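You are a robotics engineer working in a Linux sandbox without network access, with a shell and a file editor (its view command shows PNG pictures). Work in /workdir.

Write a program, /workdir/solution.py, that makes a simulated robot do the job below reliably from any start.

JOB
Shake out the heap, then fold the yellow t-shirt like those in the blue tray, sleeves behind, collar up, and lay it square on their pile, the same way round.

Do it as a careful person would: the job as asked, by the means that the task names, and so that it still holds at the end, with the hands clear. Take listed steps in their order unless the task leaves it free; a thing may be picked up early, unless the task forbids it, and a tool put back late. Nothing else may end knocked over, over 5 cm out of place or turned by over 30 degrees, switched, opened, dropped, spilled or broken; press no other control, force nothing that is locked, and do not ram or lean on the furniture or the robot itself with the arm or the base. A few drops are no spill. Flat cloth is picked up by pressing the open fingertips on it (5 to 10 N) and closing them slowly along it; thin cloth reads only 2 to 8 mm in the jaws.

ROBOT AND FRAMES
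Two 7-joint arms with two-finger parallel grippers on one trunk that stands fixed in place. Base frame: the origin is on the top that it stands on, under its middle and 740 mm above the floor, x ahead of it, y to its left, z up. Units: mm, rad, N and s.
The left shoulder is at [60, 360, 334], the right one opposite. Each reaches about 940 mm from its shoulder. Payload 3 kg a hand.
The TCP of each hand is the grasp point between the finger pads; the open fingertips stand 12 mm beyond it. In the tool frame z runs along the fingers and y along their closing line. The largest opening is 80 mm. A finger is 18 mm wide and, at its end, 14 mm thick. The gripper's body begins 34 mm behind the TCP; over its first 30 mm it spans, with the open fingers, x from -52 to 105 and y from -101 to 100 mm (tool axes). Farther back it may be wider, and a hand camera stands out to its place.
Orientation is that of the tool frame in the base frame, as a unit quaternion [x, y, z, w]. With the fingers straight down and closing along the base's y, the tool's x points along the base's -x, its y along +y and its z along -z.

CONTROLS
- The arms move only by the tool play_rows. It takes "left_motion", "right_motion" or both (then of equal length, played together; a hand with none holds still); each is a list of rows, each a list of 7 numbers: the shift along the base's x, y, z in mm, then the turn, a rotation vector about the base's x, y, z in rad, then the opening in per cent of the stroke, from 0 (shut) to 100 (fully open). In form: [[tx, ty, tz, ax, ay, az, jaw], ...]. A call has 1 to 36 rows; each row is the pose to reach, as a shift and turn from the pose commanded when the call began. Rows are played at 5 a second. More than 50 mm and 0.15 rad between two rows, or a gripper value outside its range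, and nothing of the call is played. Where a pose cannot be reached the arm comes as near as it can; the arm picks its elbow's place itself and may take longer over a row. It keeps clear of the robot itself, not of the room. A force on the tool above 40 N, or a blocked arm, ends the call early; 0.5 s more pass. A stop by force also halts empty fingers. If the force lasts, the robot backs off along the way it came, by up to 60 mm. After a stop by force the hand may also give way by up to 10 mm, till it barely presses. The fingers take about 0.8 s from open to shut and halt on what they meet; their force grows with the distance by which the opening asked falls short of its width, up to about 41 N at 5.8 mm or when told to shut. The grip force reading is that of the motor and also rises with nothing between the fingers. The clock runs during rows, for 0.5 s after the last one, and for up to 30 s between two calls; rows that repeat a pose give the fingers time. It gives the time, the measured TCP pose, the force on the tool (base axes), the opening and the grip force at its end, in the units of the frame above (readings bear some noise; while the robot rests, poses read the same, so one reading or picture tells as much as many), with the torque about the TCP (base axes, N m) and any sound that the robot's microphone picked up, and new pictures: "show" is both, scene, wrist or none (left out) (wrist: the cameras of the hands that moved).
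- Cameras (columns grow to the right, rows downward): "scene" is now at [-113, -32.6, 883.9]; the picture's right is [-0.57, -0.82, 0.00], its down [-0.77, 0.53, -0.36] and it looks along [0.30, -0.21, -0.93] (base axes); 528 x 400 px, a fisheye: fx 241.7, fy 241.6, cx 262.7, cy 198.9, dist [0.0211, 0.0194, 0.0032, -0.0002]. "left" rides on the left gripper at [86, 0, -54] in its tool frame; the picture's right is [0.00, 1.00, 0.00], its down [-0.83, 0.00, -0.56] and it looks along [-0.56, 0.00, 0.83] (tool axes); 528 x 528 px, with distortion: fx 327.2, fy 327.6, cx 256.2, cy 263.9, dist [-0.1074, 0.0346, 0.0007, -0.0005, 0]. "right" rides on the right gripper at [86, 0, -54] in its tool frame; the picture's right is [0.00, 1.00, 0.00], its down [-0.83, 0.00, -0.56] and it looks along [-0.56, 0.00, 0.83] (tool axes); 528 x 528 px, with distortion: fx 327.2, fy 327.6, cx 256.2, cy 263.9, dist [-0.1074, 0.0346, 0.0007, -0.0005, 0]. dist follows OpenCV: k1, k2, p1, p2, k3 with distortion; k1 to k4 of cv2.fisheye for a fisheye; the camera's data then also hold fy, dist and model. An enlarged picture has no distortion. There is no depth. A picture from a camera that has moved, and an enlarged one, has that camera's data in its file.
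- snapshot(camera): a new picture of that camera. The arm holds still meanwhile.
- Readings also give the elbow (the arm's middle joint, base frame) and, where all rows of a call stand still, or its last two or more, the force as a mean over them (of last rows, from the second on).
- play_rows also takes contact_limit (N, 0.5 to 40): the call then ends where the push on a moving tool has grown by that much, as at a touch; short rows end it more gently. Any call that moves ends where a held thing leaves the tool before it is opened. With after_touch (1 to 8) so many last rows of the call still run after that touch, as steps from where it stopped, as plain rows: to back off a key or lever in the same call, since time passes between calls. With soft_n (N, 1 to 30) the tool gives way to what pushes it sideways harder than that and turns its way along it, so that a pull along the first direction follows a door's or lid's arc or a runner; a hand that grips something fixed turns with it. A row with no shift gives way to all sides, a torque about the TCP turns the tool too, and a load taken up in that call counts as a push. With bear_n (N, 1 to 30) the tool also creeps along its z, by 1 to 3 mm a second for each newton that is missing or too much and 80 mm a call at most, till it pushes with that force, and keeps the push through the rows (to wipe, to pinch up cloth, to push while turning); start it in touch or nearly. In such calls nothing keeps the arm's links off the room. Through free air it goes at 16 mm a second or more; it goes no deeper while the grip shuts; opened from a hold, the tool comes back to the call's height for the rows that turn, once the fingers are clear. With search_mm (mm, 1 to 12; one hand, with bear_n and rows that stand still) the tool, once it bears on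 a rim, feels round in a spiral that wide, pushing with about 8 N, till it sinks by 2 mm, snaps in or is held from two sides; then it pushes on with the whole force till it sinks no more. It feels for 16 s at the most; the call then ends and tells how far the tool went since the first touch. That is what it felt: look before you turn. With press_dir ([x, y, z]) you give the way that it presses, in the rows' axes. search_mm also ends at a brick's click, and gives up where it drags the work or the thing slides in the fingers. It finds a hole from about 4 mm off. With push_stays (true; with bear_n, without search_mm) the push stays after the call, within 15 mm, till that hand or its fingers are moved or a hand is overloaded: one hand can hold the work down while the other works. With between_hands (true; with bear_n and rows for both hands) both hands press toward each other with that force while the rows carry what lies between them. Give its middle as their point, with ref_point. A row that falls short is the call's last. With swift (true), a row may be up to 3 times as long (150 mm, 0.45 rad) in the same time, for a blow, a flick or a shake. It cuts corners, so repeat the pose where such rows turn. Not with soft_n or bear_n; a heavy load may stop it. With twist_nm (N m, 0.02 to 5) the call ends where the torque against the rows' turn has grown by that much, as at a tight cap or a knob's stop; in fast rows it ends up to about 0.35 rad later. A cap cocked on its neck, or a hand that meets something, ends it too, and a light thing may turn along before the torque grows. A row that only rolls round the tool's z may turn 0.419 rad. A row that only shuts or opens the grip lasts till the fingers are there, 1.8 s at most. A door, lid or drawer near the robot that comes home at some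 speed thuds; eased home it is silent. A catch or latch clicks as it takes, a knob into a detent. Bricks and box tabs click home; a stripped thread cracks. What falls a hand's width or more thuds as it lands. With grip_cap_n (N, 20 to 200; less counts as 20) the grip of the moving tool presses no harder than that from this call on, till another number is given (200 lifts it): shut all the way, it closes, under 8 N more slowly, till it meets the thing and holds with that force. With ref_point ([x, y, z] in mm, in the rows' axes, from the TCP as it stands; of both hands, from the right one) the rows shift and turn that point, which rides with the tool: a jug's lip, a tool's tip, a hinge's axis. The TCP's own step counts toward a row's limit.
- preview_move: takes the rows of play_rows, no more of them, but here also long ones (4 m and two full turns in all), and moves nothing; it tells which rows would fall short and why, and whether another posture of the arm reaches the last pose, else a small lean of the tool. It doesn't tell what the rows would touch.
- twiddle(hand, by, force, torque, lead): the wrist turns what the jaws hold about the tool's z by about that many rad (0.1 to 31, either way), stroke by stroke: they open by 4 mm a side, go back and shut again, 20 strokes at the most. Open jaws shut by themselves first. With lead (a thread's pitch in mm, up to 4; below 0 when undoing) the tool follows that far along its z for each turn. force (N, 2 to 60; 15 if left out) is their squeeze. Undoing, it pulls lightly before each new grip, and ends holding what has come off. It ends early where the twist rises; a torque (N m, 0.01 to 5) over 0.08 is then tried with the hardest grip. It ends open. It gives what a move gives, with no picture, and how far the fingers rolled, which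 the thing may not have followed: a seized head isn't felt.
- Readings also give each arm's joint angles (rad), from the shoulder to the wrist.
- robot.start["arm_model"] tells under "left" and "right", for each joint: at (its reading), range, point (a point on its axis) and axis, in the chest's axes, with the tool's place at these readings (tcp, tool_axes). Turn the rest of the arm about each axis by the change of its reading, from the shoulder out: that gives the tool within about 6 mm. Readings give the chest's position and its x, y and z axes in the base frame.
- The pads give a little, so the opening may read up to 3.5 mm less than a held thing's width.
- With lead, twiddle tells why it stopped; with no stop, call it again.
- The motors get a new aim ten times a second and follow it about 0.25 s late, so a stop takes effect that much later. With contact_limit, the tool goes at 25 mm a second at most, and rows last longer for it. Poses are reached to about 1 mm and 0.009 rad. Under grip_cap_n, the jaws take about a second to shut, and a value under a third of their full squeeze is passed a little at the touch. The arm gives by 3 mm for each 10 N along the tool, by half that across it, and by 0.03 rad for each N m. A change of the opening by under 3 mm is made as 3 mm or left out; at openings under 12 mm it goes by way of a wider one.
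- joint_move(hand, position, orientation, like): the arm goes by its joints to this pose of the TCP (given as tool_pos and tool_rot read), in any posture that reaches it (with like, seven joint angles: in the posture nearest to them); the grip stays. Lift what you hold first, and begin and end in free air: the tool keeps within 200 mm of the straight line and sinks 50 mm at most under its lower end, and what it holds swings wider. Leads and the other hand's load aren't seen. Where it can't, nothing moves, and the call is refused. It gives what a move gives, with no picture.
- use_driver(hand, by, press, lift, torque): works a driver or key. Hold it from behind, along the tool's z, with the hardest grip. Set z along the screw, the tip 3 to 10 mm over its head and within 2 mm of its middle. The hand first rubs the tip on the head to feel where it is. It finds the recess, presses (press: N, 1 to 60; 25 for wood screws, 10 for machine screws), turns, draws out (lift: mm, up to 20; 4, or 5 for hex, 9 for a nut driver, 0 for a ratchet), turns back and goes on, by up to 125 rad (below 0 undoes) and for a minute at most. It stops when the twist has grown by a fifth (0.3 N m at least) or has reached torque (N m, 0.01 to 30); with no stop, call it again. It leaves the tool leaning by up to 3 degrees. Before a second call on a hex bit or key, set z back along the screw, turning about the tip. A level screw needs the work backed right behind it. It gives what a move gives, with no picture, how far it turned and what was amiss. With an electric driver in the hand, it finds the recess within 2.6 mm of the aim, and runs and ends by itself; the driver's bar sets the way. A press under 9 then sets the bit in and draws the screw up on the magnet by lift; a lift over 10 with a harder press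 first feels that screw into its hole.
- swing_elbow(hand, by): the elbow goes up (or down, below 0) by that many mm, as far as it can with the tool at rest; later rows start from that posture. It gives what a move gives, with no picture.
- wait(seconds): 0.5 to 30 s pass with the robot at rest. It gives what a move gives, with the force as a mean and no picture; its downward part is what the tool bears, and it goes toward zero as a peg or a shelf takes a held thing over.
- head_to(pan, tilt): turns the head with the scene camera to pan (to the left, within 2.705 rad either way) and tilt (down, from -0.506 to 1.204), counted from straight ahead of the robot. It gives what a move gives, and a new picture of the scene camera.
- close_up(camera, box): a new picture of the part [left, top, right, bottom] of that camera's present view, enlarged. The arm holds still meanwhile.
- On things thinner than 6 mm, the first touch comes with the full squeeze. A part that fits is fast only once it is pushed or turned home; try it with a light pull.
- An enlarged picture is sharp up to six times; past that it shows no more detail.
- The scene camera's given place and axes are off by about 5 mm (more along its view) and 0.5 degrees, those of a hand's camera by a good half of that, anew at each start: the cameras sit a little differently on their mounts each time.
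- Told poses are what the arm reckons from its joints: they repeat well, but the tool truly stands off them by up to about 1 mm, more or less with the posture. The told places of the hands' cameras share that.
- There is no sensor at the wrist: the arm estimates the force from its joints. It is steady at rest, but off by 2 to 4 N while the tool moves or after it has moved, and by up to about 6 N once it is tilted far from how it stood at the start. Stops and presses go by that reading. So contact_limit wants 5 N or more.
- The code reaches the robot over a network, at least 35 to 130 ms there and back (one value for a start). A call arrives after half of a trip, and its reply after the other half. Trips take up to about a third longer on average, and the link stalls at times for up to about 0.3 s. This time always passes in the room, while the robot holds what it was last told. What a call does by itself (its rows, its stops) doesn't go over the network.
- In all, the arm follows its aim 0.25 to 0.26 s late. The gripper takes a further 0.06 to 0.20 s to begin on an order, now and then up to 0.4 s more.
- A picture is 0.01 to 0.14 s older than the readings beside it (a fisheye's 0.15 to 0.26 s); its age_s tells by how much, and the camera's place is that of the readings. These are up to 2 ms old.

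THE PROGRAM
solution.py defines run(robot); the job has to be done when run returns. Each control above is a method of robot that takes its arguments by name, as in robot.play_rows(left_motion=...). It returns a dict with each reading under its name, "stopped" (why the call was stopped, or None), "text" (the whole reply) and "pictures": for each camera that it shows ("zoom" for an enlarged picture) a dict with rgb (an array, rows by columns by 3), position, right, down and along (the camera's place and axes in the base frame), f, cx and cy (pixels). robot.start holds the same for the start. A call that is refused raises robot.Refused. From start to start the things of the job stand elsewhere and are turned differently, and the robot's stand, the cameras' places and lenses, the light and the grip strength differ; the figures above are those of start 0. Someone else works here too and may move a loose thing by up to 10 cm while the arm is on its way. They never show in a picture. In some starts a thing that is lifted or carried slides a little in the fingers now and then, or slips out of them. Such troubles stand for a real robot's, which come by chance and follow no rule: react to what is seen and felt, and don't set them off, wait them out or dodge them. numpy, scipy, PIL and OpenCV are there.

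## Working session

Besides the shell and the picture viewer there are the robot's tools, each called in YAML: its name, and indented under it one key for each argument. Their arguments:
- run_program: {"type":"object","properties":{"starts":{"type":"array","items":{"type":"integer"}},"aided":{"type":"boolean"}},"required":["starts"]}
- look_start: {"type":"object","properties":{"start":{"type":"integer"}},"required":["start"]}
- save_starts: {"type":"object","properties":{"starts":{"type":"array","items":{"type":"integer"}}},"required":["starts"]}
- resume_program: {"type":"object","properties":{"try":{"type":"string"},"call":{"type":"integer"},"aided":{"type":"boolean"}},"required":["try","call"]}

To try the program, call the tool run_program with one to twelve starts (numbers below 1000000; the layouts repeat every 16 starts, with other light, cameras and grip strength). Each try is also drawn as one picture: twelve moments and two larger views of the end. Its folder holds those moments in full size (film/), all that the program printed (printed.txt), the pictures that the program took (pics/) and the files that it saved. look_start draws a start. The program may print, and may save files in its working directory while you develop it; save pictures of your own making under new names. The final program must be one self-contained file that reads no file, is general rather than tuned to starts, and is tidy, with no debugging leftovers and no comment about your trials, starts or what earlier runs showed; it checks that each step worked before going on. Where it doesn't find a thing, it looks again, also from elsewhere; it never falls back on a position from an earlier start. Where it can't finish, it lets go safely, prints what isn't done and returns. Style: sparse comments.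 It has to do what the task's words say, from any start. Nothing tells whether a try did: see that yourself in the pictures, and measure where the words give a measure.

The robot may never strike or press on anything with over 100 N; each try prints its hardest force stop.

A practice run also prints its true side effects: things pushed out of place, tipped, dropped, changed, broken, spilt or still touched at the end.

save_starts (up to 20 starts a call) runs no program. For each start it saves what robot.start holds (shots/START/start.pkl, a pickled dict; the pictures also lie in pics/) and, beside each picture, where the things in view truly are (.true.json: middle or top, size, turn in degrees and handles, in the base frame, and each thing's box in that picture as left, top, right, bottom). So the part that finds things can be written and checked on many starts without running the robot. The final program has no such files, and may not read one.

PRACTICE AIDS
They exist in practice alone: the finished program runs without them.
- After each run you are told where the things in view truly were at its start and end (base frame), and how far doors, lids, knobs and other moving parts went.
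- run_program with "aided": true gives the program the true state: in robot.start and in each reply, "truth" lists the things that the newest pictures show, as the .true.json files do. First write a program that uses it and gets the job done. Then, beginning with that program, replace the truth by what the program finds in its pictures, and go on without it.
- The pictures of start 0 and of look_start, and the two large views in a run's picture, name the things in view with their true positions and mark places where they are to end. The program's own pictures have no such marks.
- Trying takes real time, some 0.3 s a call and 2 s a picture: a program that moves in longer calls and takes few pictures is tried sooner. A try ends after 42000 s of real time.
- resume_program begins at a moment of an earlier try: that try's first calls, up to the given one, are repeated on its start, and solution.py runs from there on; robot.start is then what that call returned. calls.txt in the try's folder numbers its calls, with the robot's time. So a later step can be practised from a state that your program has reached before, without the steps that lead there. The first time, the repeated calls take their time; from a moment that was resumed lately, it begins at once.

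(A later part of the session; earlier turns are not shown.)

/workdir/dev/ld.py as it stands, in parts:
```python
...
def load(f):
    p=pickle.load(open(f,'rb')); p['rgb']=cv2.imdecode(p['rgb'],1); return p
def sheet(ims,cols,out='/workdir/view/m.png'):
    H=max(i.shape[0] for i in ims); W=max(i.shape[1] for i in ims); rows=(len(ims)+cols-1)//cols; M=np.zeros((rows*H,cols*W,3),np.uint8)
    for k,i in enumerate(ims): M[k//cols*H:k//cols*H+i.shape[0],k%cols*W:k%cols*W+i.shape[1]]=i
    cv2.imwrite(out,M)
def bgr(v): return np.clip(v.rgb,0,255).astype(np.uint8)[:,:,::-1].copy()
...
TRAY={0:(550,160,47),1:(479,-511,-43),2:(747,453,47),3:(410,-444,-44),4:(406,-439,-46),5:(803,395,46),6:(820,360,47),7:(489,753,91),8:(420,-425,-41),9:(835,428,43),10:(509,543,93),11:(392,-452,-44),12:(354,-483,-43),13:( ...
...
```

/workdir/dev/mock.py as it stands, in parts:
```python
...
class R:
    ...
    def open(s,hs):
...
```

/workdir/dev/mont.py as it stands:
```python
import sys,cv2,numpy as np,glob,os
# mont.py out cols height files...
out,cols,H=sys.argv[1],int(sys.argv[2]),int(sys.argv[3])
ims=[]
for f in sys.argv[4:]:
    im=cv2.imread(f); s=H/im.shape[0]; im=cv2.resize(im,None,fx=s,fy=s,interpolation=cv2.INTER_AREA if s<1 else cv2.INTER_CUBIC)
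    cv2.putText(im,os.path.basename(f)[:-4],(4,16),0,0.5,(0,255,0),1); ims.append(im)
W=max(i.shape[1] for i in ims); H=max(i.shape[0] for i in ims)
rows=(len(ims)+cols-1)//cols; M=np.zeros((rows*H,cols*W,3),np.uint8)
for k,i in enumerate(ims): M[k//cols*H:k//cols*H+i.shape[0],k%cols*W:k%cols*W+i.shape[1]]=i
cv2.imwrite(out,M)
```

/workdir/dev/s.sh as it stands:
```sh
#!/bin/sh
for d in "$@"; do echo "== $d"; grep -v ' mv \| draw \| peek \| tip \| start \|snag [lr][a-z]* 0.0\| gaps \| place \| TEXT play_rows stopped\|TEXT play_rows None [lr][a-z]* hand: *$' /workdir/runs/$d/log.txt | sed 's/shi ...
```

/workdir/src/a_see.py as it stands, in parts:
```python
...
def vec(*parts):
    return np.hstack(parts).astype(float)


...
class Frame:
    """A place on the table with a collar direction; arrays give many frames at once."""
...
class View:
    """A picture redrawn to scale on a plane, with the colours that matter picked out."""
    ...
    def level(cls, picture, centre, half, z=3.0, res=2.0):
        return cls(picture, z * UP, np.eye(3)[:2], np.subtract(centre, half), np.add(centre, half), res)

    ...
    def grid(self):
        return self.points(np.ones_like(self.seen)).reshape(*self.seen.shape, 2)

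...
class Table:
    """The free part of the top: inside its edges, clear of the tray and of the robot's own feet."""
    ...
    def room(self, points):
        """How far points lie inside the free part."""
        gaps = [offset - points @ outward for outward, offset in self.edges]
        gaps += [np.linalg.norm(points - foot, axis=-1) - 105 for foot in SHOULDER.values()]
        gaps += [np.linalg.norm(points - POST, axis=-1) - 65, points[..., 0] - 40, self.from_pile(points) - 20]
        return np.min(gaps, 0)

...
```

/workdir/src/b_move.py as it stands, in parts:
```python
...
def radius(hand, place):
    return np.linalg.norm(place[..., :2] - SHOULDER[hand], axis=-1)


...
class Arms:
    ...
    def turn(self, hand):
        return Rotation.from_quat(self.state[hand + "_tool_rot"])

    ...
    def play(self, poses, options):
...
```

View /workdir/view/m.png

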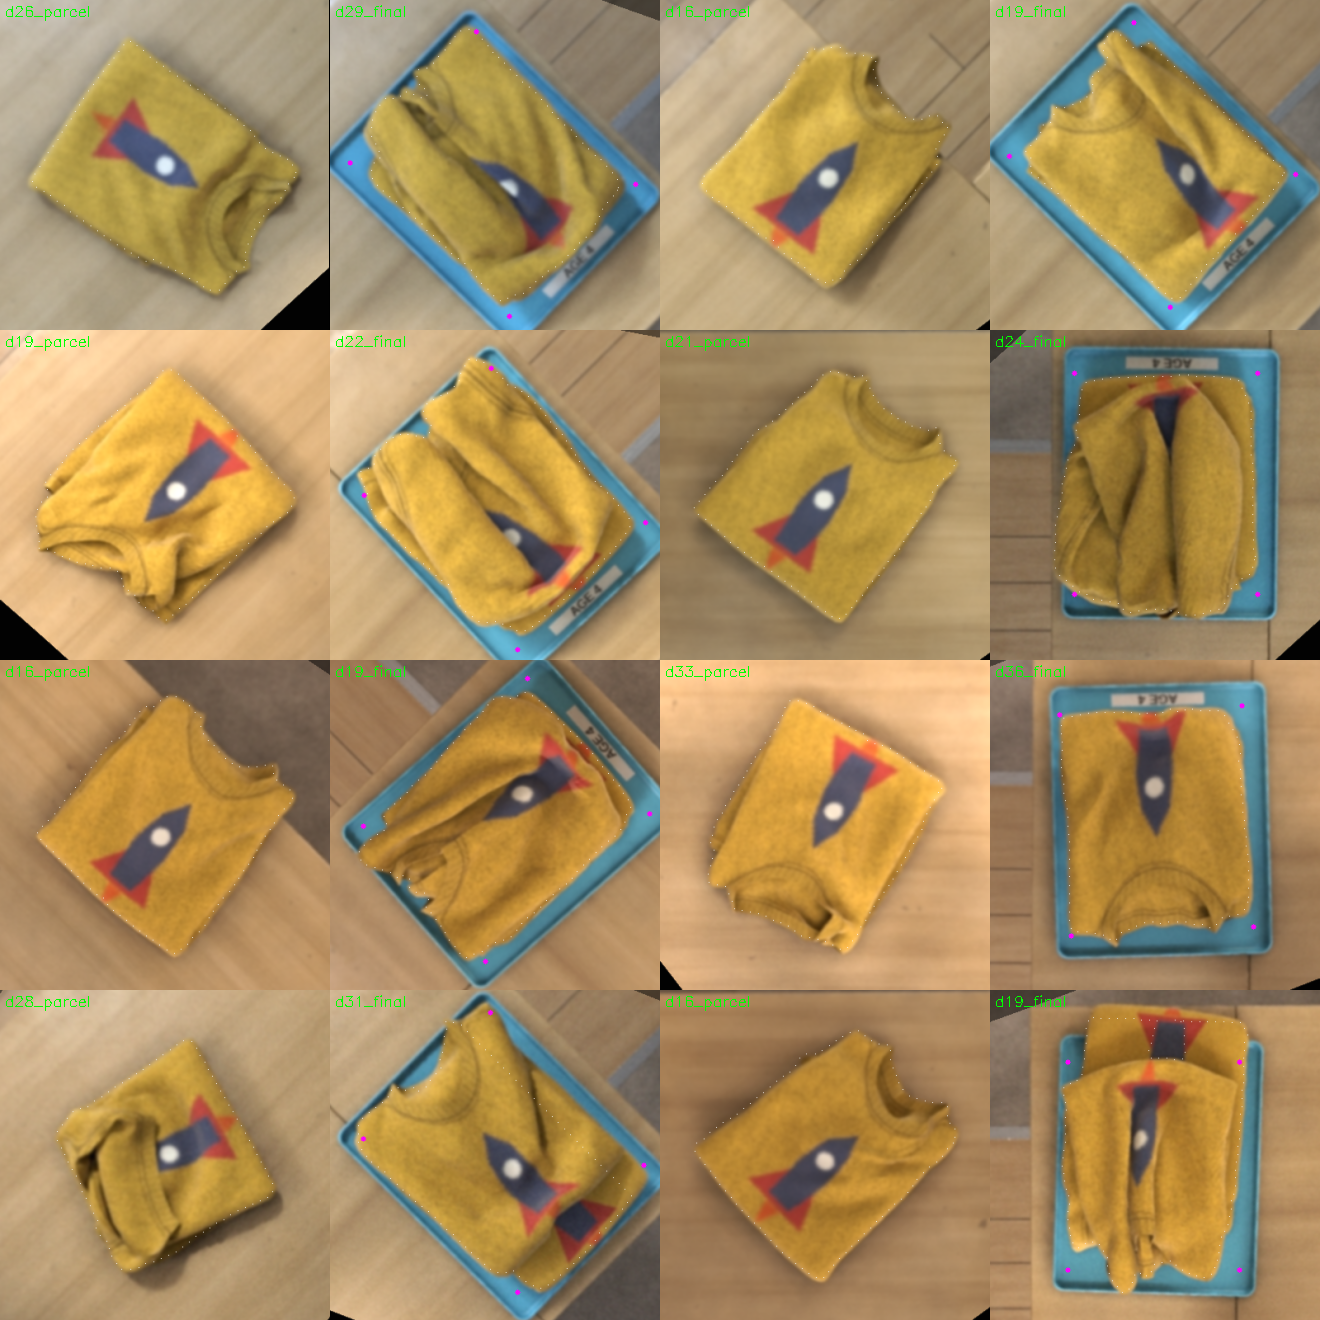

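```bash
cd /workdir && F=""; for s in 49 51 52 55 57 58 60 61; do F="$F $(ls runs/021_start$s/d*_carry.png | head -2)"; done; python3 dev/mont.py view/m.png 4 300 $F; for s in 58 60 61; do awk '/ carry (left|right)/{f=1} f&&/ mv /{print}' runs/021_start$s/log.txt | sed -n 3,7p | cut -c1-75; echo; done
```

```text
[178 285s]   mv 4097 l [392, -36, 23] F[0, 0, 0] g4.6 q[0.8, 0.6, 0.1, 2.1,
[179 286s]   mv 4125 l [368, -21, 82] F[0, 0, 1] g4.6 q[0.9, 0.3, 0.0, 2.4,
[180 292s]   mv 4222 l [310, 532, 275] F[0, 0, 0] g4.6 q[0.3, -0.5, -0.8, 2
[182 297s]   mv 4323 l [590, 548, 81] F[0, 0, 1] g4.6 q[0.4, 0.6, -0.7, 2.1
[184 299s]   mv 4358 l [614, 547, 168] F[-1, 0, 0] g58.0 q[0.4, 0.5, -0.8, 

[167 285s]   mv 4207 r [388, 35, 25] F[1, -1, -1] g6.2 q[0.7, 0.5, 0.2, 2.3
[168 286s]   mv 4233 r [376, 59, 81] F[2, 0, -1] g6.0 q[1.2, 0.4, -0.3, 2.3
[169 290s]   mv 4317 r [531, -302, 269] F[0, 0, -2] g5.7 q[0.9, -0.2, -0.7,
[171 295s]   mv 4380 r [312, -522, 75] F[0, 0, 0] g5.7 q[0.7, -0.0, -1.3, 2
[173 298s]   mv 4417 r [330, -566, 162] F[2, -1, -2] g58.5 q[0.3, -0.4, -1.

[104 170s]   mv 2973 l [492, 23, 24] F[-1, 0, -1] g4.4 q[0.6, 0.6, 0.1, 2.4
[105 171s]   mv 3009 l [512, 1, 82] F[-1, 1, -1] g4.4 q[0.7, 0.5, -0.0, 2.1
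[106 177s]   mv 3161 l [324, 507, 272] F[-1, 3, -1] g4.2 q[0.4, -0.7, -0.9,
[107 178s]   mv 3184 l [308, 535, 271] F[-1, 1, 0] g4.2 q[0.4, -0.7, -1.0, 
[109 182s]   mv 3338 l [612, 534, 74] F[-1, -1, 0] g4.2 q[2.1, -0.7, -2.4, 
```

View /workdir/view/m.png

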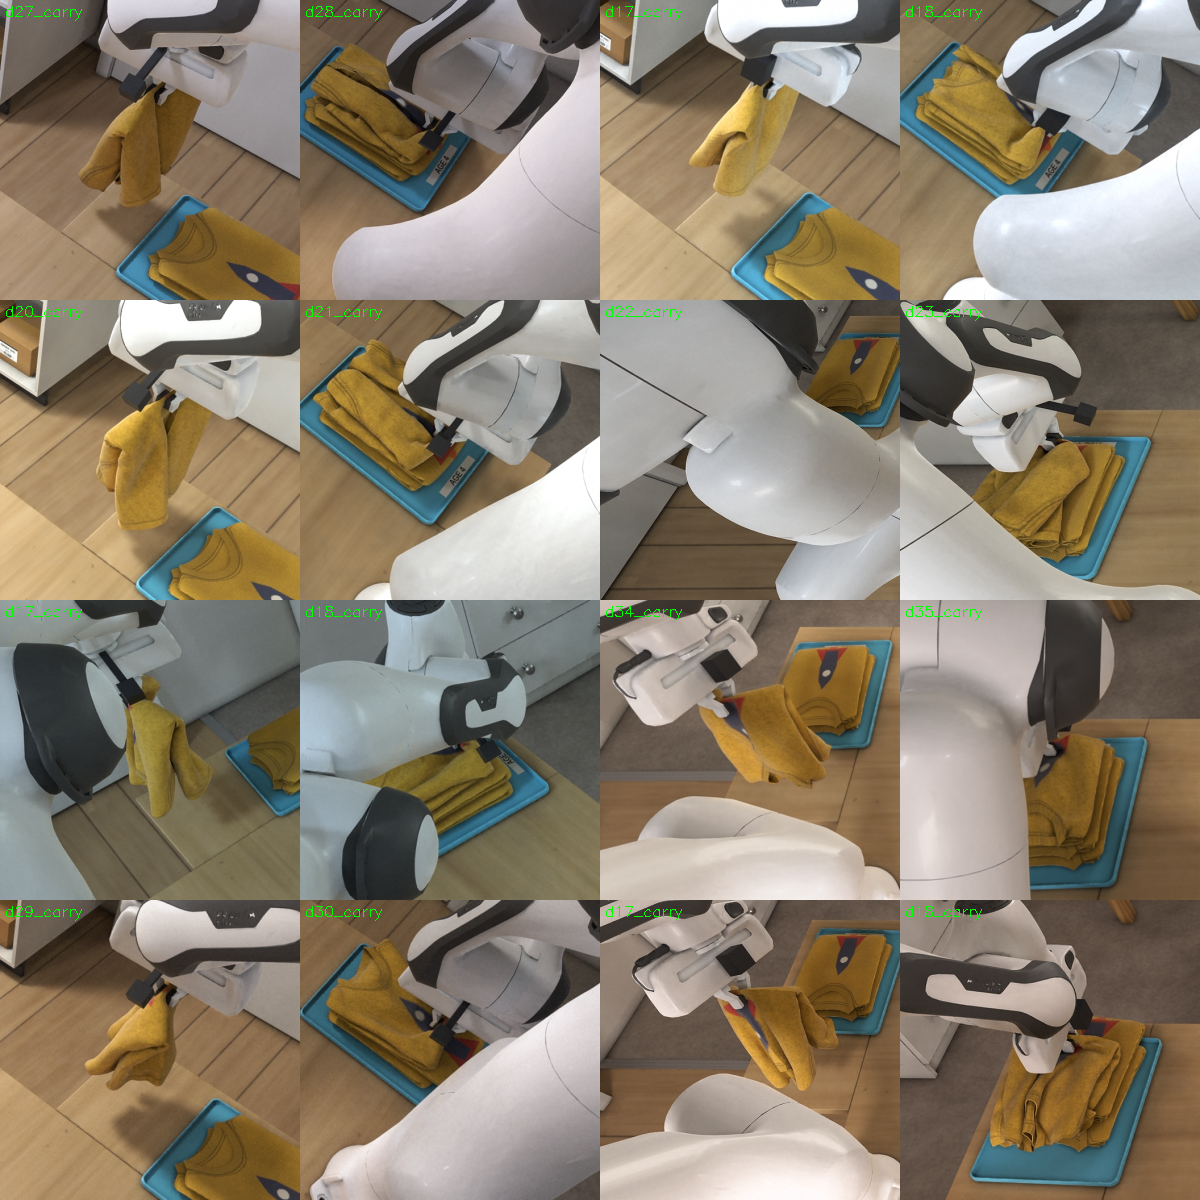

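```bash
cd /workdir
cd dev && cat > t2.py <<'EOF'
from ld import *
ims=[]
for s in (60,49,57,50,55,61,48,63):
    p=load(glob.glob(f'/workdir/runs/021_start{s}/k*_scene.pkl')[0]); v=S.View.level(p,(450,0),(600,950),0,4); im=bgr(v); im[~v.seen]=0
    T=S.Frame(TRAY[s%16][:2],TRAY[s%16][2]+90); t=S.Table(S.View.level(p,(450,0),(650,950),0,4),T)
    r=t.room(v.grid()); im[np.abs(r)<3]=(0,255,0)
    for h in S.HANDS: im[np.abs(S.radius(h,v.grid())-760)<2]=(255,255,255)
    im=np.ascontiguousarray(np.rot90(im)[:,::-1]); cv2.putText(im,str(s%16),(5,20),0,.7,(0,255,255),2); ims.append(im)
sheet(ims,3)
EOF
python3 t2.py
```

```text
(no output)
```

View /workdir/view/m.png

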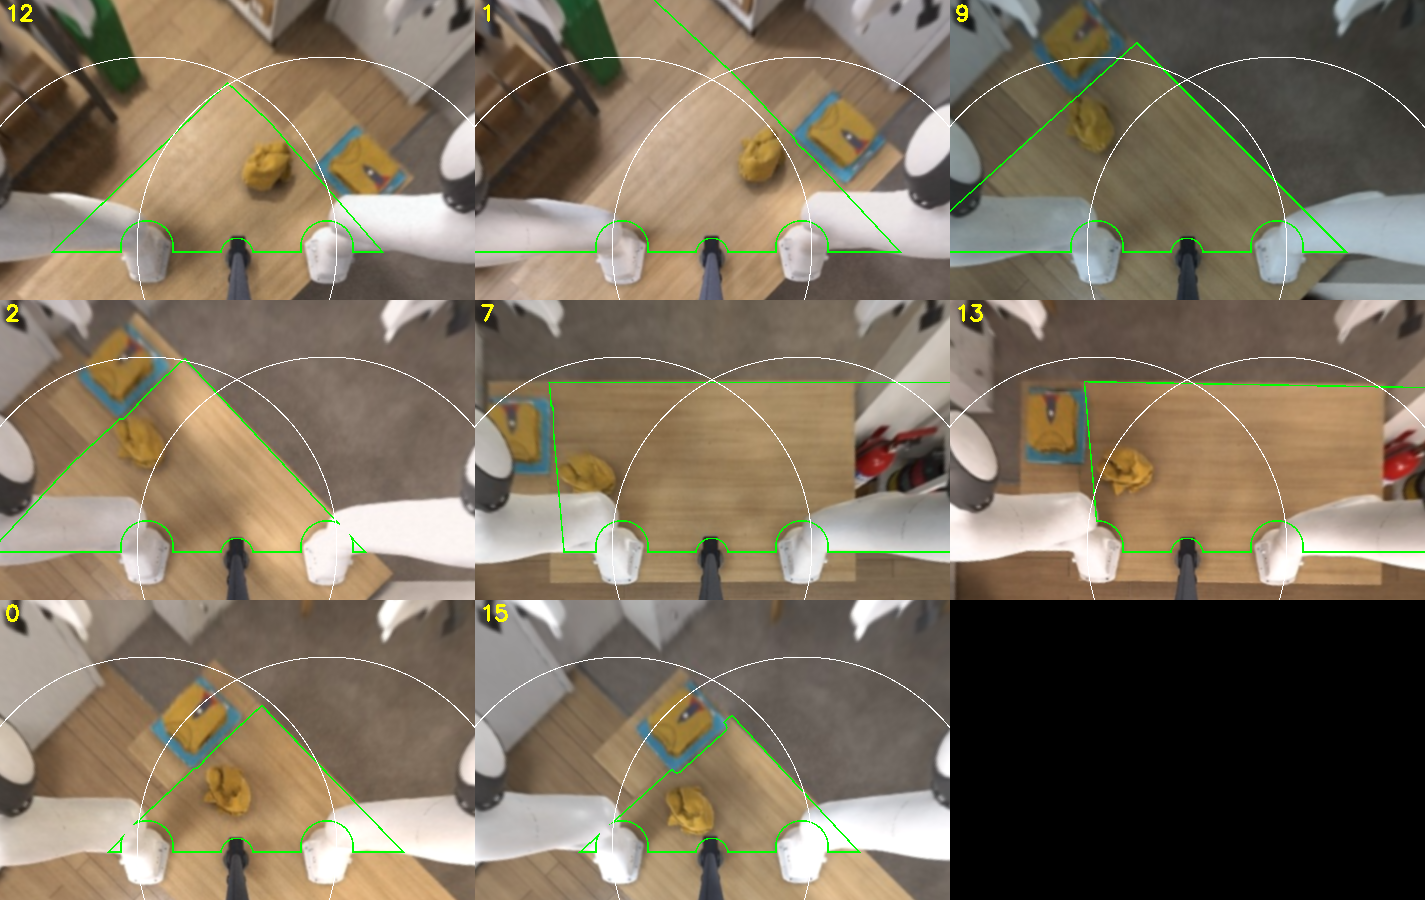

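```bash
cd /workdir/dev && cat > t3.py <<'EOF'
from ld import *
ims=[]
for s,k in ((58,-1),(51,0),(57,0)):
    fs=[f for f in sorted(glob.glob(f'/workdir/runs/021_start{s}/k*_pile.pkl')) if int(os.path.basename(f)[1:4])<9]
    p=load(fs[0]); T=S.Frame(TRAY[s%16][:2],TRAY[s%16][2]+90)
    v=S.View(p,S.vec(T.origin,12),[S.vec(T.across,0),S.vec(-T.along,0)],(-140,-170),(140,170),0.62); ims.append(bgr(v))
sheet(ims,3)
EOF
python3 t3.py; python3 - <<'EOF'
import json,glob
for f in sorted(glob.glob('/workdir/shots/10/*.true.json')+glob.glob('/workdir/shots/10/pics/*.true.json'))[:3]:
    d=json.load(open(f)); d=d if isinstance(d,list) else d.get('things',d)
    for t in d:
        if 'tray' in t['name'] or 'folded' in t['name']: print(t)
EOF
```

```text
{'name': 'folded yellow t-shirt', 'centre': [509.0, 543.0, 35.0], 'size': [189.0, 229.0, 21.0], 'yaw': 93.0, 'tilt': 0, 'foot_top_z': [25.0, 46.0], 'box': [155, 165, 339, 336]}
{'name': 'folded yellow t-shirt', 'centre': [497.0, 537.0, 14.0], 'size': [189.0, 229.0, 21.0], 'yaw': 91.0, 'tilt': 0, 'foot_top_z': [2.0, 26.0], 'box': [156, 155, 333, 314]}
{'name': 'shirt tray', 'centre': [512.0, 538.0, 6.0], 'size': [230.0, 290.0, 12.0], 'yaw': 92.0, 'tilt': 0, 'foot_top_z': [0.0, 12.0], 'box': [126, 124, 361, 341]}
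{'name': 'folded yellow t-shirt', 'centre': [509.0, 543.0, 35.0], 'size': [189.0, 229.0, 21.0], 'yaw': 93.0, 'tilt': 0, 'foot_top_z': [25.0, 46.0]}
{'name': 'folded yellow t-shirt', 'centre': [497.0, 537.0, 14.0], 'size': [189.0, 229.0, 21.0], 'yaw': 91.0, 'tilt': 0, 'foot_top_z': [2.0, 26.0]}
{'name': 'shirt tray', 'centre': [512.0, 538.0, 6.0], 'size': [230.0, 290.0, 12.0], 'yaw': 92.0, 'tilt': 0, 'foot_top_z': [0.0, 12.0]}
{'name': 'folded yellow t-shirt', 'centre': [509.0, 543.0, 35.0], 'size': [189.0, 229.0, 21.0], 'yaw': 93.0, 'tilt': 0, 'foot_top_z': [25.0, 46.0], 'box': [171, 128, 218, 167]}
{'name': 'folded yellow t-shirt', 'centre': [497.0, 537.0, 14.0], 'size': [189.0, 229.0, 21.0], 'yaw': 91.0, 'tilt': 0, 'foot_top_z': [2.0, 26.0], 'box': [172, 136, 220, 171]}
{'name': 'shirt tray', 'centre': [512.0, 538.0, 6.0], 'size': [230.0, 290.0, 12.0], 'yaw': 92.0, 'tilt': 0, 'foot_top_z': [0.0, 12.0], 'box': [165, 124, 228, 179]}
```

View /workdir/view/m.png

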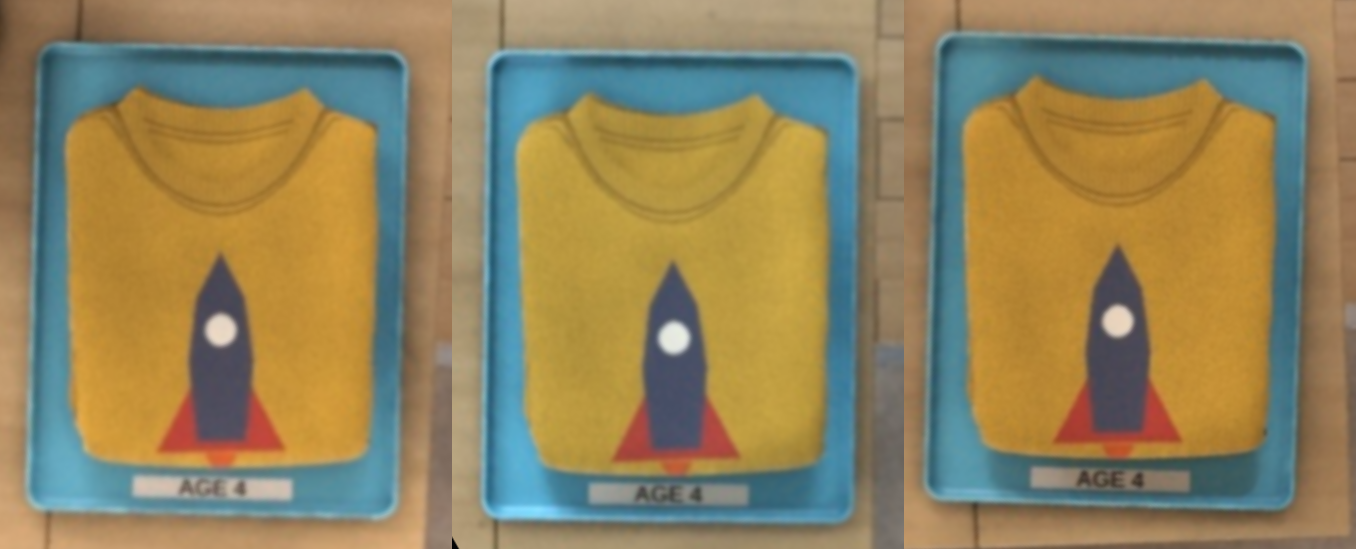

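```bash
cd /workdir && for s in 48 50 53 63; do echo "== $s"; grep -v ' mv \| draw \| peek \| tip \| start \|snag [lr][a-z]* 0.0\| gaps \| TEXT play_rows stopped\|TEXT play_rows None [lr][a-z]* hand: *$\|TEXT preview\| face \| profile\|pick 0\|TEXT joint' runs/021_start$s/log.txt | sed 's/shirt area/A/; s/SETBACK/SB/; s/the force on the tool passed.*/FORCE/; s/TEXT play_rows None \([lr]\)[a-z]* hand out of reach, approached as far as the arm can: row [0-9]* /\1 /; s/ match / m/; s/ short / sh/; s/ sleeves / sl/; s/^\[\([0-9]*\) [0-9]*s\]/\1:/; s/ True / T /; s/ False / F /; s/\[[^]]*\/[^]]*\]$//' | tr -d "'" | cut -c1-110 | tr '\n' ' '; echo; done
```

```text
== 48
7: top 38.444212472262684 7: pile [550. 161.] 137 [184. 223.] 1 (err, array([1., 1.]), -0.4) 7: edges [(46, 405), (-46, 510)] 10: A 29236 F None yoke 0.36/0.53 [] 10: grips [] 34: length 430 35: place [ 520. -220.] -50 cost 12753 46: A 68144 F None yoke 0.58/0.68  46: grips [side 10.2, side 15.0, side 18.7, side 20.4] 50: place [ 260. -200.] -140 cost 11954 58: laid side 61: A 109072 T m0.44 sh72 sl168 yoke 0.65/0.69  61: grips [hem 7.9, side 15.7, side 19.2, side 20.9] 66: place [ 500. -180.] -50 cost 68484 74: laid hem 76: A 100836 T m0.40 sh126 sl176 yoke 0.50/0.73  76: grips [side 16.4, hem 16.8, hem 21.9] 80: place [220.  20.] 150 cost 11092 88: laid side 90: A 114876 T m0.47 sh92 sl169 yoke 0.49/0.68  90: grips [side 15.1, side 16.5, side 21.9] 94: place [ 280. -200.] -130 cost 13493 102: laid side 104: A 121284 T m0.51 sh35 sl175 yoke 0.59/0.76  104: grips [side 16.4, side 18.3] 108: place [ 280. -200.] -130 cost 14618 116: laid side 118: A 126956 T m0.60 sh22 sl167 yoke 0.67/0.85  118: grips [shoulders 6.3, side 18.0] 119: SB stopped in row 10 (left hand): FORCE 129: A 128088 T m0.63 sh22 sl170 yoke 0.69/0.86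  129: grips [shoulders 6.5, side 17.7] 130: SB stopped in row 9 (left hand): FORCE 140: A 128780 T m0.65 sh20 sl169 yoke 0.70/0.87  140: grips [side 17.3] 144: place [ 280. -200.] -130 cost 12463 152: laid side 155: A 122408 T m0.55 sh32 sl167 yoke 0.62/0.80  155: grips [shoulders 7.5, side 13.9, side 19.1, side 19.4] 156: SB stopped in row 10 (left hand): FORCE 166: A 124392 T m0.58 sh31 sl168 yoke 0.64/0.81  166: grips [shoulders 8.0, side 14.0, side 19.6, side 21.0] 167: SB stopped in row 9 (left hand): FORCE 177: A 124836 T m0.58 sh29 sl168 yoke 0.62/0.80  177: grips [side 13.5, side 18.0, side 19.8, side 20.2] 181: place [ 280. -200.] -130 cost 12449 189: laid side 192: A 112560 F m0.36 sh50 sl177 yoke 0.41/0.54  192: grips [hem 5.6, hem 7.4, side 21.0] 197: place [500.  60.] 50 cost 73707 202: SB stopped in row 16 (left hand): FORCE 203: QUIT 
== 50
6: top 39.66797738878607 6: pile [750. 453.] 137 [183. 223.] 0 (err, array([ 2., -3.]), -0.0) 6: edges [(46, 753), (-46, 402), (42, 738)] 9: A 28568 F None yoke 0.35/0.52 [] 9: grips [] 26: length 418 27: place [340. 260.] 150 cost 619 38: A 48080 F None yoke 0.33/0.44  38: grips [side 8.9, side 17.0] 42: place [280. 220.] 140 cost 8497 50: laid side 53: A 123708 F m0.60 sh32 sl169 yoke 0.58/0.65  53: grips [hem 3.9, hem 9.1, hem 10.2, side 14.2] 58: place [220.   0.] -150 cost 33964 64:   l (row 5: the arm would meet the other arm; shby 8.0 mm and 0.0 rad) 66: laid hem 69: A 142880 F m0.80 sh2 sl187 yoke 0.66/0.83  70: slide 0 effort 1498 79: half -6.0 3.0 26.0 intact 2.0 v -441.0 7.0 [-3.  4.] 1 79: REJECTED half 79: A 113012 F m0.52 sh56 sl117 yoke 0.51/0.71  79: grips [hem 4.9, side 14.3, side 15.0, side 15.9] 84: place [560.  40.] -40 cost 26839 92: laid hem 95: A 134296 F m0.46 sh41 sl241 yoke 0.75/0.77  95: grips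 [shoulders 9.1, side 9.6, side 11.7] 96:   r (row 8: the arm is stretched; shby 11.0 mm and 0.035 rad) 96: SB a pose was out of reach 100:   l (row 1: the arm would meet the other arm; shby 15.0 mm and 0.0 rad) 106: A 134220 F m0.46 sh41 sl238 yoke 0.75/0.78  106: grips [shoulders 9.1, side 9.9, side 11.7] 107:   r (row 8: the arm would meet the other arm; shby 22.0 mm and 0.07 rad) 107: SB a pose was out of reach 118: A 134192 F m0.46 sh41 sl239 yoke 0.76/0.78  118: grips [side 9.7, side 11.3] 122: place [280. 220.] 140 cost 8012 130: laid side 133: A 128500 T m0.47 sh58 sl215 yoke 0.72/0.83  133: grips [shoulders 0.0, side 17.6, side 18.1, side 19.1] 138: place [320. 260.] 130 cost 11398 146: laid shoulders 148: A 130704 F m0.63 sh49 sl211 yoke 0.41/0.48  148: grips [hem 2.5, side 10.3, side 11.1, side 13.3] 153: place [560.  40.] -40 cost 27336 161: laid hem 163: A 137888 F m0.86 sh9 sl187 yoke 0.67/0.84  164: slide 0 effort 22435 165:   r (row 10: the arm is stretched; shby 13.0 mm and 0.0 rad) 166:   r (row 1: the arm is stretched; shby 9.0 mm and 0.0 rad) 172: half -20.0 -5.0 1.0 intact 8.0 v -432.0 0.0 [7. 8.] -1 173: slide 0 effort 1559 180: strip [184. 439.] 0.91 181: slide 0 effort 10705 182:   r (row 7: the arm would meet the robots body; shby 17.0 mm and 0.0 rad) 182: SB a pose was out of reach 192: strip [184. 438.] 0.91 200: pick NONE of 8 200: slide 0 effort 11465 201:   r (row 7: the arm would meet the robots body; shby 21.0 mm and 0.017 rad) 201: SB a pose was out of reach 211: strip [184. 438.] 0.91 212: slide 0 effort 10811 213:   r (row 7: the arm would meet the robots body; shby 17.0 mm and 0.0 rad) 213: SB a pose was out of reach 214: QUIT 
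== 53
7: top 36.637947779438626 7: pile [801. 394.] 137 [183. 223.] 0 (err, array([-1.,  5.]), 0.8) 7: edges [(46, 745), (-45, 506), (41, 730)] 11: A 28160 F None yoke 0.35/0.51 [] 11: grips [] 28: length 404 29: place [620. -40.] -40 cost 145 40: A 71404 T None yoke 0.49/0.59  40: grips [side 8.5, side 10.2, side 14.5, side 17.6] 44: place [300. 200.] 140 cost 2272 52: laid side 54: A 137400 T m0.64 sh40 sl239 yoke 0.73/0.74  54: grips [shoulders 0.0, side 13.4, side 14.8, side 18.3] 59: place [340. 180.] 130 cost 1260 67: laid shoulders 70: A 133996 F m0.60 sh22 sl206 yoke 0.58/0.64  70: grips [side 11.8, side 14.9] 74: place [300. 200.] 140 cost 1657 82: laid side 85: A 145192 F m0.83 sh15 sl236 yoke 0.77/0.75  85: grips [shoulders 0.0, side 16.1, side 18.6, side 20.4] 90: place [520. 180.] 59 cost 6772 98: laid shoulders 101: A 147728 F m0.91 sh5 sl241 yoke 0.81/0.85  102: slide 0 effort 121 110: half -3.0 0.0 12.0 intact 4.0 v -436.0 4.0 [ 2. -3.] 0 111: slide 0 effort 15010 119: strip [189. 441.] 0.92 120: slide 0 effort 10045 121:   r (row 8: the arm is stretched; shby 4.0 mm and 0.017 rad) 121: SB a pose was out of reach 126:   r (row 1: the arm is stretched; shby 37.0 mm and 0.0 rad) 131: strip [188. 442.] 0.92 132: slide 0 effort 9313 133:   r (row 9: the arm is stretched; shby 22.0 mm and 0.0 rad) 133: SB a pose was out of reach 138:   r (row 2: the arm is stretched; shby 43.0 mm and 0.0 rad) 143: strip [188. 442.] 0.92 144: slide 0 effort 9373 145:   r (row 8: the arm is stretched; shby 3.0 mm and 0.017 rad) 145: SB a pose was out of reach 155: REJECTED strip 155: A 76284 F None yoke 0.37/0.48 [] 155: grips [] 172: length 392 180: length 418 181: place [340. 200.] 140 cost 121 191: A 71668 F None yoke 0.33/0.48  191: grips [side 15.7, side 15.7, side 17.7] 195: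 place [300. 200.] 140 cost 1662 203: laid side 206: A 128400 F m0.47 sh36 sl205 yoke 0.75/0.88  206: grips [shoulders 0.4, hem 3.3, hem 6.4, side 19.0] 211: place [520. 180.] 59 cost 6772 219: laid shoulders 222: A 144912 F m0.90 sh6 sl224 yoke 0.79/0.87  223: slide 0 effort 121 231: QUIT 
== 63
7: top 41.22450065590904 7: pile [531. 114.] 133 [183. 224.] 0 (err, array([-2., -2.]), 0.8) 7: edges [(42, 376), (-46, 466)] 10: A 27932 F None yoke 0.35/0.52 [] 10: grips [] 27: length 404 28: place [ 500. -220.] -50 cost 23713 50: SB the shirt was not found 67: SB the shirt was not found 84: SB the shirt was not found 101: SB the shirt was not found 118: SB the shirt was not found 119: QUIT 
```

```bash
cd /workdir && for s in 49 51 52 55 57 58 60 61; do echo "== $s"; grep 'laid\|SETBACK\|REJ\|reach\|pick [N1-9]\|slide\|MISS\|SNAG\|stopped in\| edges' runs/021_start$s/log.txt | grep -v 'TEXT preview' | sed 's/SETBACK.*/SB/; s/the force on the tool passed.*/FORCE/; s/TEXT play_rows None \([lr]\)[a-z]* hand out of reach, approached as far as the arm can: row [0-9]* /\1 /; s/^\[\([0-9]*\) [0-9]*s\]/\1:/; s/laid //; s/the arm would meet/meet/; s/TEXT play_rows//; s/slide /s/; s/ effort /e/' | tr -d "'" | cut -c1-70 | tr '\n' ' '; echo; done; echo; f(){ grep -A$3 "^\[$2 " runs/021_start$1/log.txt | grep ' mv ' | cut -c1-215 | sed 's/, /,/g; s/ mv [0-9]*//'; }; f 48 119 3; f 48 202 3; f 50 182 2; f 53 121 2;  f 53 120 2
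```

```text
== 49
6: edges [(-42, 606), (-46, 578)] 57: side 74: shoulders 89: side 95:    stopped in row 8 (left hand): FORCE 106: shoulders 109: s0e2162 118: s0e3637 127: s0e3103 131:    stopped in row 2 (left hand): FORCE 131: SB 142: s0e2668 
== 51
7: edges [(-42, 511), (45, 546), (-46, 486)] 42:    stopped in row 8 (right hand): FORCE 52: side 69: shoulders 72: s0e136 80: s0e107 88: s0e5233 
== 52
7: edges [(-45, 503), (44, 530)] 53: shoulders 68: hem 73: s0e10674 78:   l (row 7: meet the other arm; short by 6.0 mm and 0.0 rad) 83: s0e6314 86: MISSED [right] 95: s60e3048 97:    stopped in row 8 (left hand): FORCE 98: MISSED [right] 100:   r (row 1: meet the other arm; short by 17.0 mm and 0.07 rad) 100: SB 103:   r (row 1: meet the other arm; short by 4.0 mm and 0.07 rad) 105:   r (row 1: meet the other arm; short by 30.0 mm and 0.017 rad) 110: s40e2385 125:    stopped in row 6 (right hand): FORCE 
== 55
7: edges [(90, 662), (0, 718), (94, 598)] 42:   l (row 4: meet the other arm; short by 45.0 mm and 0.017 rad) 42: SB 103: shoulders 108: s0e99 116: s0e114 124: s0e3641 
== 57
7: edges [(43, 808), (-45, 474), (43, 782)] 50: side 65: shoulders 69: s0e18622 77: s0e171 85: s0e3371 
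== 58
8: edges [(92, 428), (0, 702), (91, 418)] 51: side 55:   l (row 7: meet the other arm; short by 12.0 mm and 0.017 rad) 55: SB 66:   l (row 7: meet the other arm; short by 23.0 mm and 0.035 rad) 66: SB 89: hem 103: side 120: hem 136: shoulders 140: s0e2292 149: s0e740 157: s0e3981 160: MISSED [right] 
== 60
6: edges [(-44, 499), (44, 542), (-48, 474)] 50: side 66: hem 70: s0e13980 75:   l (row 7: meet the other arm; short by 46.0 mm and 0.0 rad) 75: SB 79:   l (row 1: meet the other arm; short by 59.0 mm and 0.0 rad) 98: side 115: shoulders 118: s0e24613 127: s0e1107 135: s60e2919 139:   l (row 2: meet the other arm; short by 10.0 mm and 0.035 rad) 139: SB 151: s20e2704 
== 61
7: edges [(90, 444), (-1, 714), (95, 346)] 52: side 68: shoulders 71: s0e109 79: s0e333 87: s0e2597 

[119 184s]   l [419,121,28] F[0,0,2] g35.5 q[0.5,0.4,0.1,2.6,0.2,0.1,-2.1] e(-187,-98) r [173,-28,26] F[-1,-2,-1] g35.8 q[0.8,0.3,0.3,2.7,-0.3,0.3,0.8] e(-167,-141)
[121 185s]   l [420,121,31] F[0,0,0] g50.4 q[0.5,0.4,0.1,2.6,0.2,0.1,-2.1] e(-184,-96)
[122 186s]   r [174,-28,30] F[0,-2,-2] g49.7 q[0.8,0.3,0.3,2.7,-0.3,0.3,0.8] e(-164,-138)
[202 310s]   l [385,155,25] F[-1,0,0] g2.4 q[0.0,0.4,0.4,2.6,-0.5,0.3,0.2] e(-157,-39) r [612,-36,23] F[-1,0,2] g2.6 q[0.6,0.8,-0.0,1.8,0.1,0.6,-1.9] e(-270,-148)
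[182 291s]   l [400,359,110] F[-2,2,0] g36.8 q[-0.1,-0.1,0.1,2.8,0.6,0.5,-2.9] e(-43,1) r [238,242,116] F[-2,0,-2] g37.1 q[0.8,0.6,0.5,2.0,-0.9,0.7,1.1] e(-230,-194)
[184 293s]   l [400,361,114] F[-1,1,0] g49.7 q[-0.1,-0.1,0.1,2.8,0.6,0.5,-2.9] e(-41,1)
[121 201s]   l [477,246,110] F[-1,-2,1] g37.4 q[-0.1,0.1,0.4,2.7,0.8,0.2,-0.9] e(-96,-22) r [600,177,111] F[-1,0,0] g37.1 q[0.6,1.3,0.4,0.5,-0.2,1.6,-1.9] e(-326,-215)
[123 203s]   l [477,247,113] F[-1,0,1] g50.4 q[-0.1,0.1,0.4,2.7,0.8,0.2,-0.9] e(-94,-22)
[121 201s]   l [477,246,110] F[-1,-2,1] g37.4 q[-0.1,0.1,0.4,2.7,0.8,0.2,-0.9] e(-96,-22) r [600,177,111] F[-1,0,0] g37.1 q[0.6,1.3,0.4,0.5,-0.2,1.6,-1.9] e(-326,-215)
```

```bash
cd /workdir && python3 dev/mont.py view/m.png 3 330 $(ls runs/021_start63/film/* | sed -n '3,4p') $(ls runs/021_start63/d*_held.png | head -1) $(ls runs/021_start48/d*_setback.png | sed -n '1p;5p') $(ls runs/021_start48/d*_state.png | sed -n 7p)
```

```text
(no output)
```

View /workdir/view/m.png

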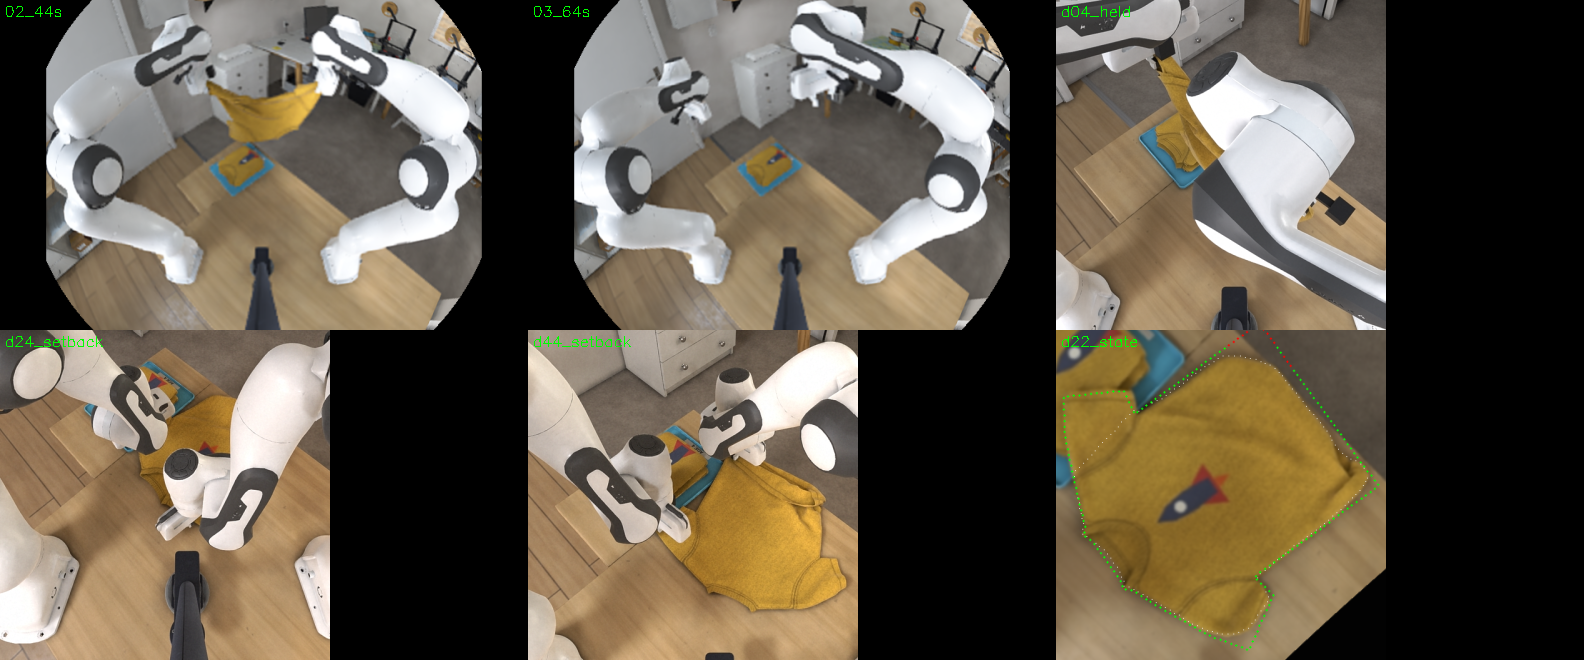

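```bash
cd /workdir
cd dev && cat > t4.py <<'EOF'
from ld import *
p=load(glob.glob('/workdir/runs/021_start49/k*_scene.pkl')[0]); v=S.View.level(p,(450,0),(650,950),0,4)
logs=np.log(cv2.GaussianBlur(v.rgb,(0,0),.8)); tone=np.dstack([logs[...,0]-logs[...,1],logs[...,2]-logs[...,1],.35*logs[...,1]])
t=np.clip((tone-np.median(tone[220:260,90:140].reshape(-1,3),0))*600+128,0,255).astype(np.uint8)
R=lambda im:cv2.resize(np.ascontiguousarray(np.rot90(im)[:,::-1])[60:300,60:400],None,fx=1.4,fy=1.4)
sheet([R(bgr(v)),R(t),cv2.resize(cv2.imread(glob.glob('/workdir/runs/021_start50/d*badhalf.png')[0]),(336,336))],3)
EOF
python3 t4.py
```

```text
(no output)
```

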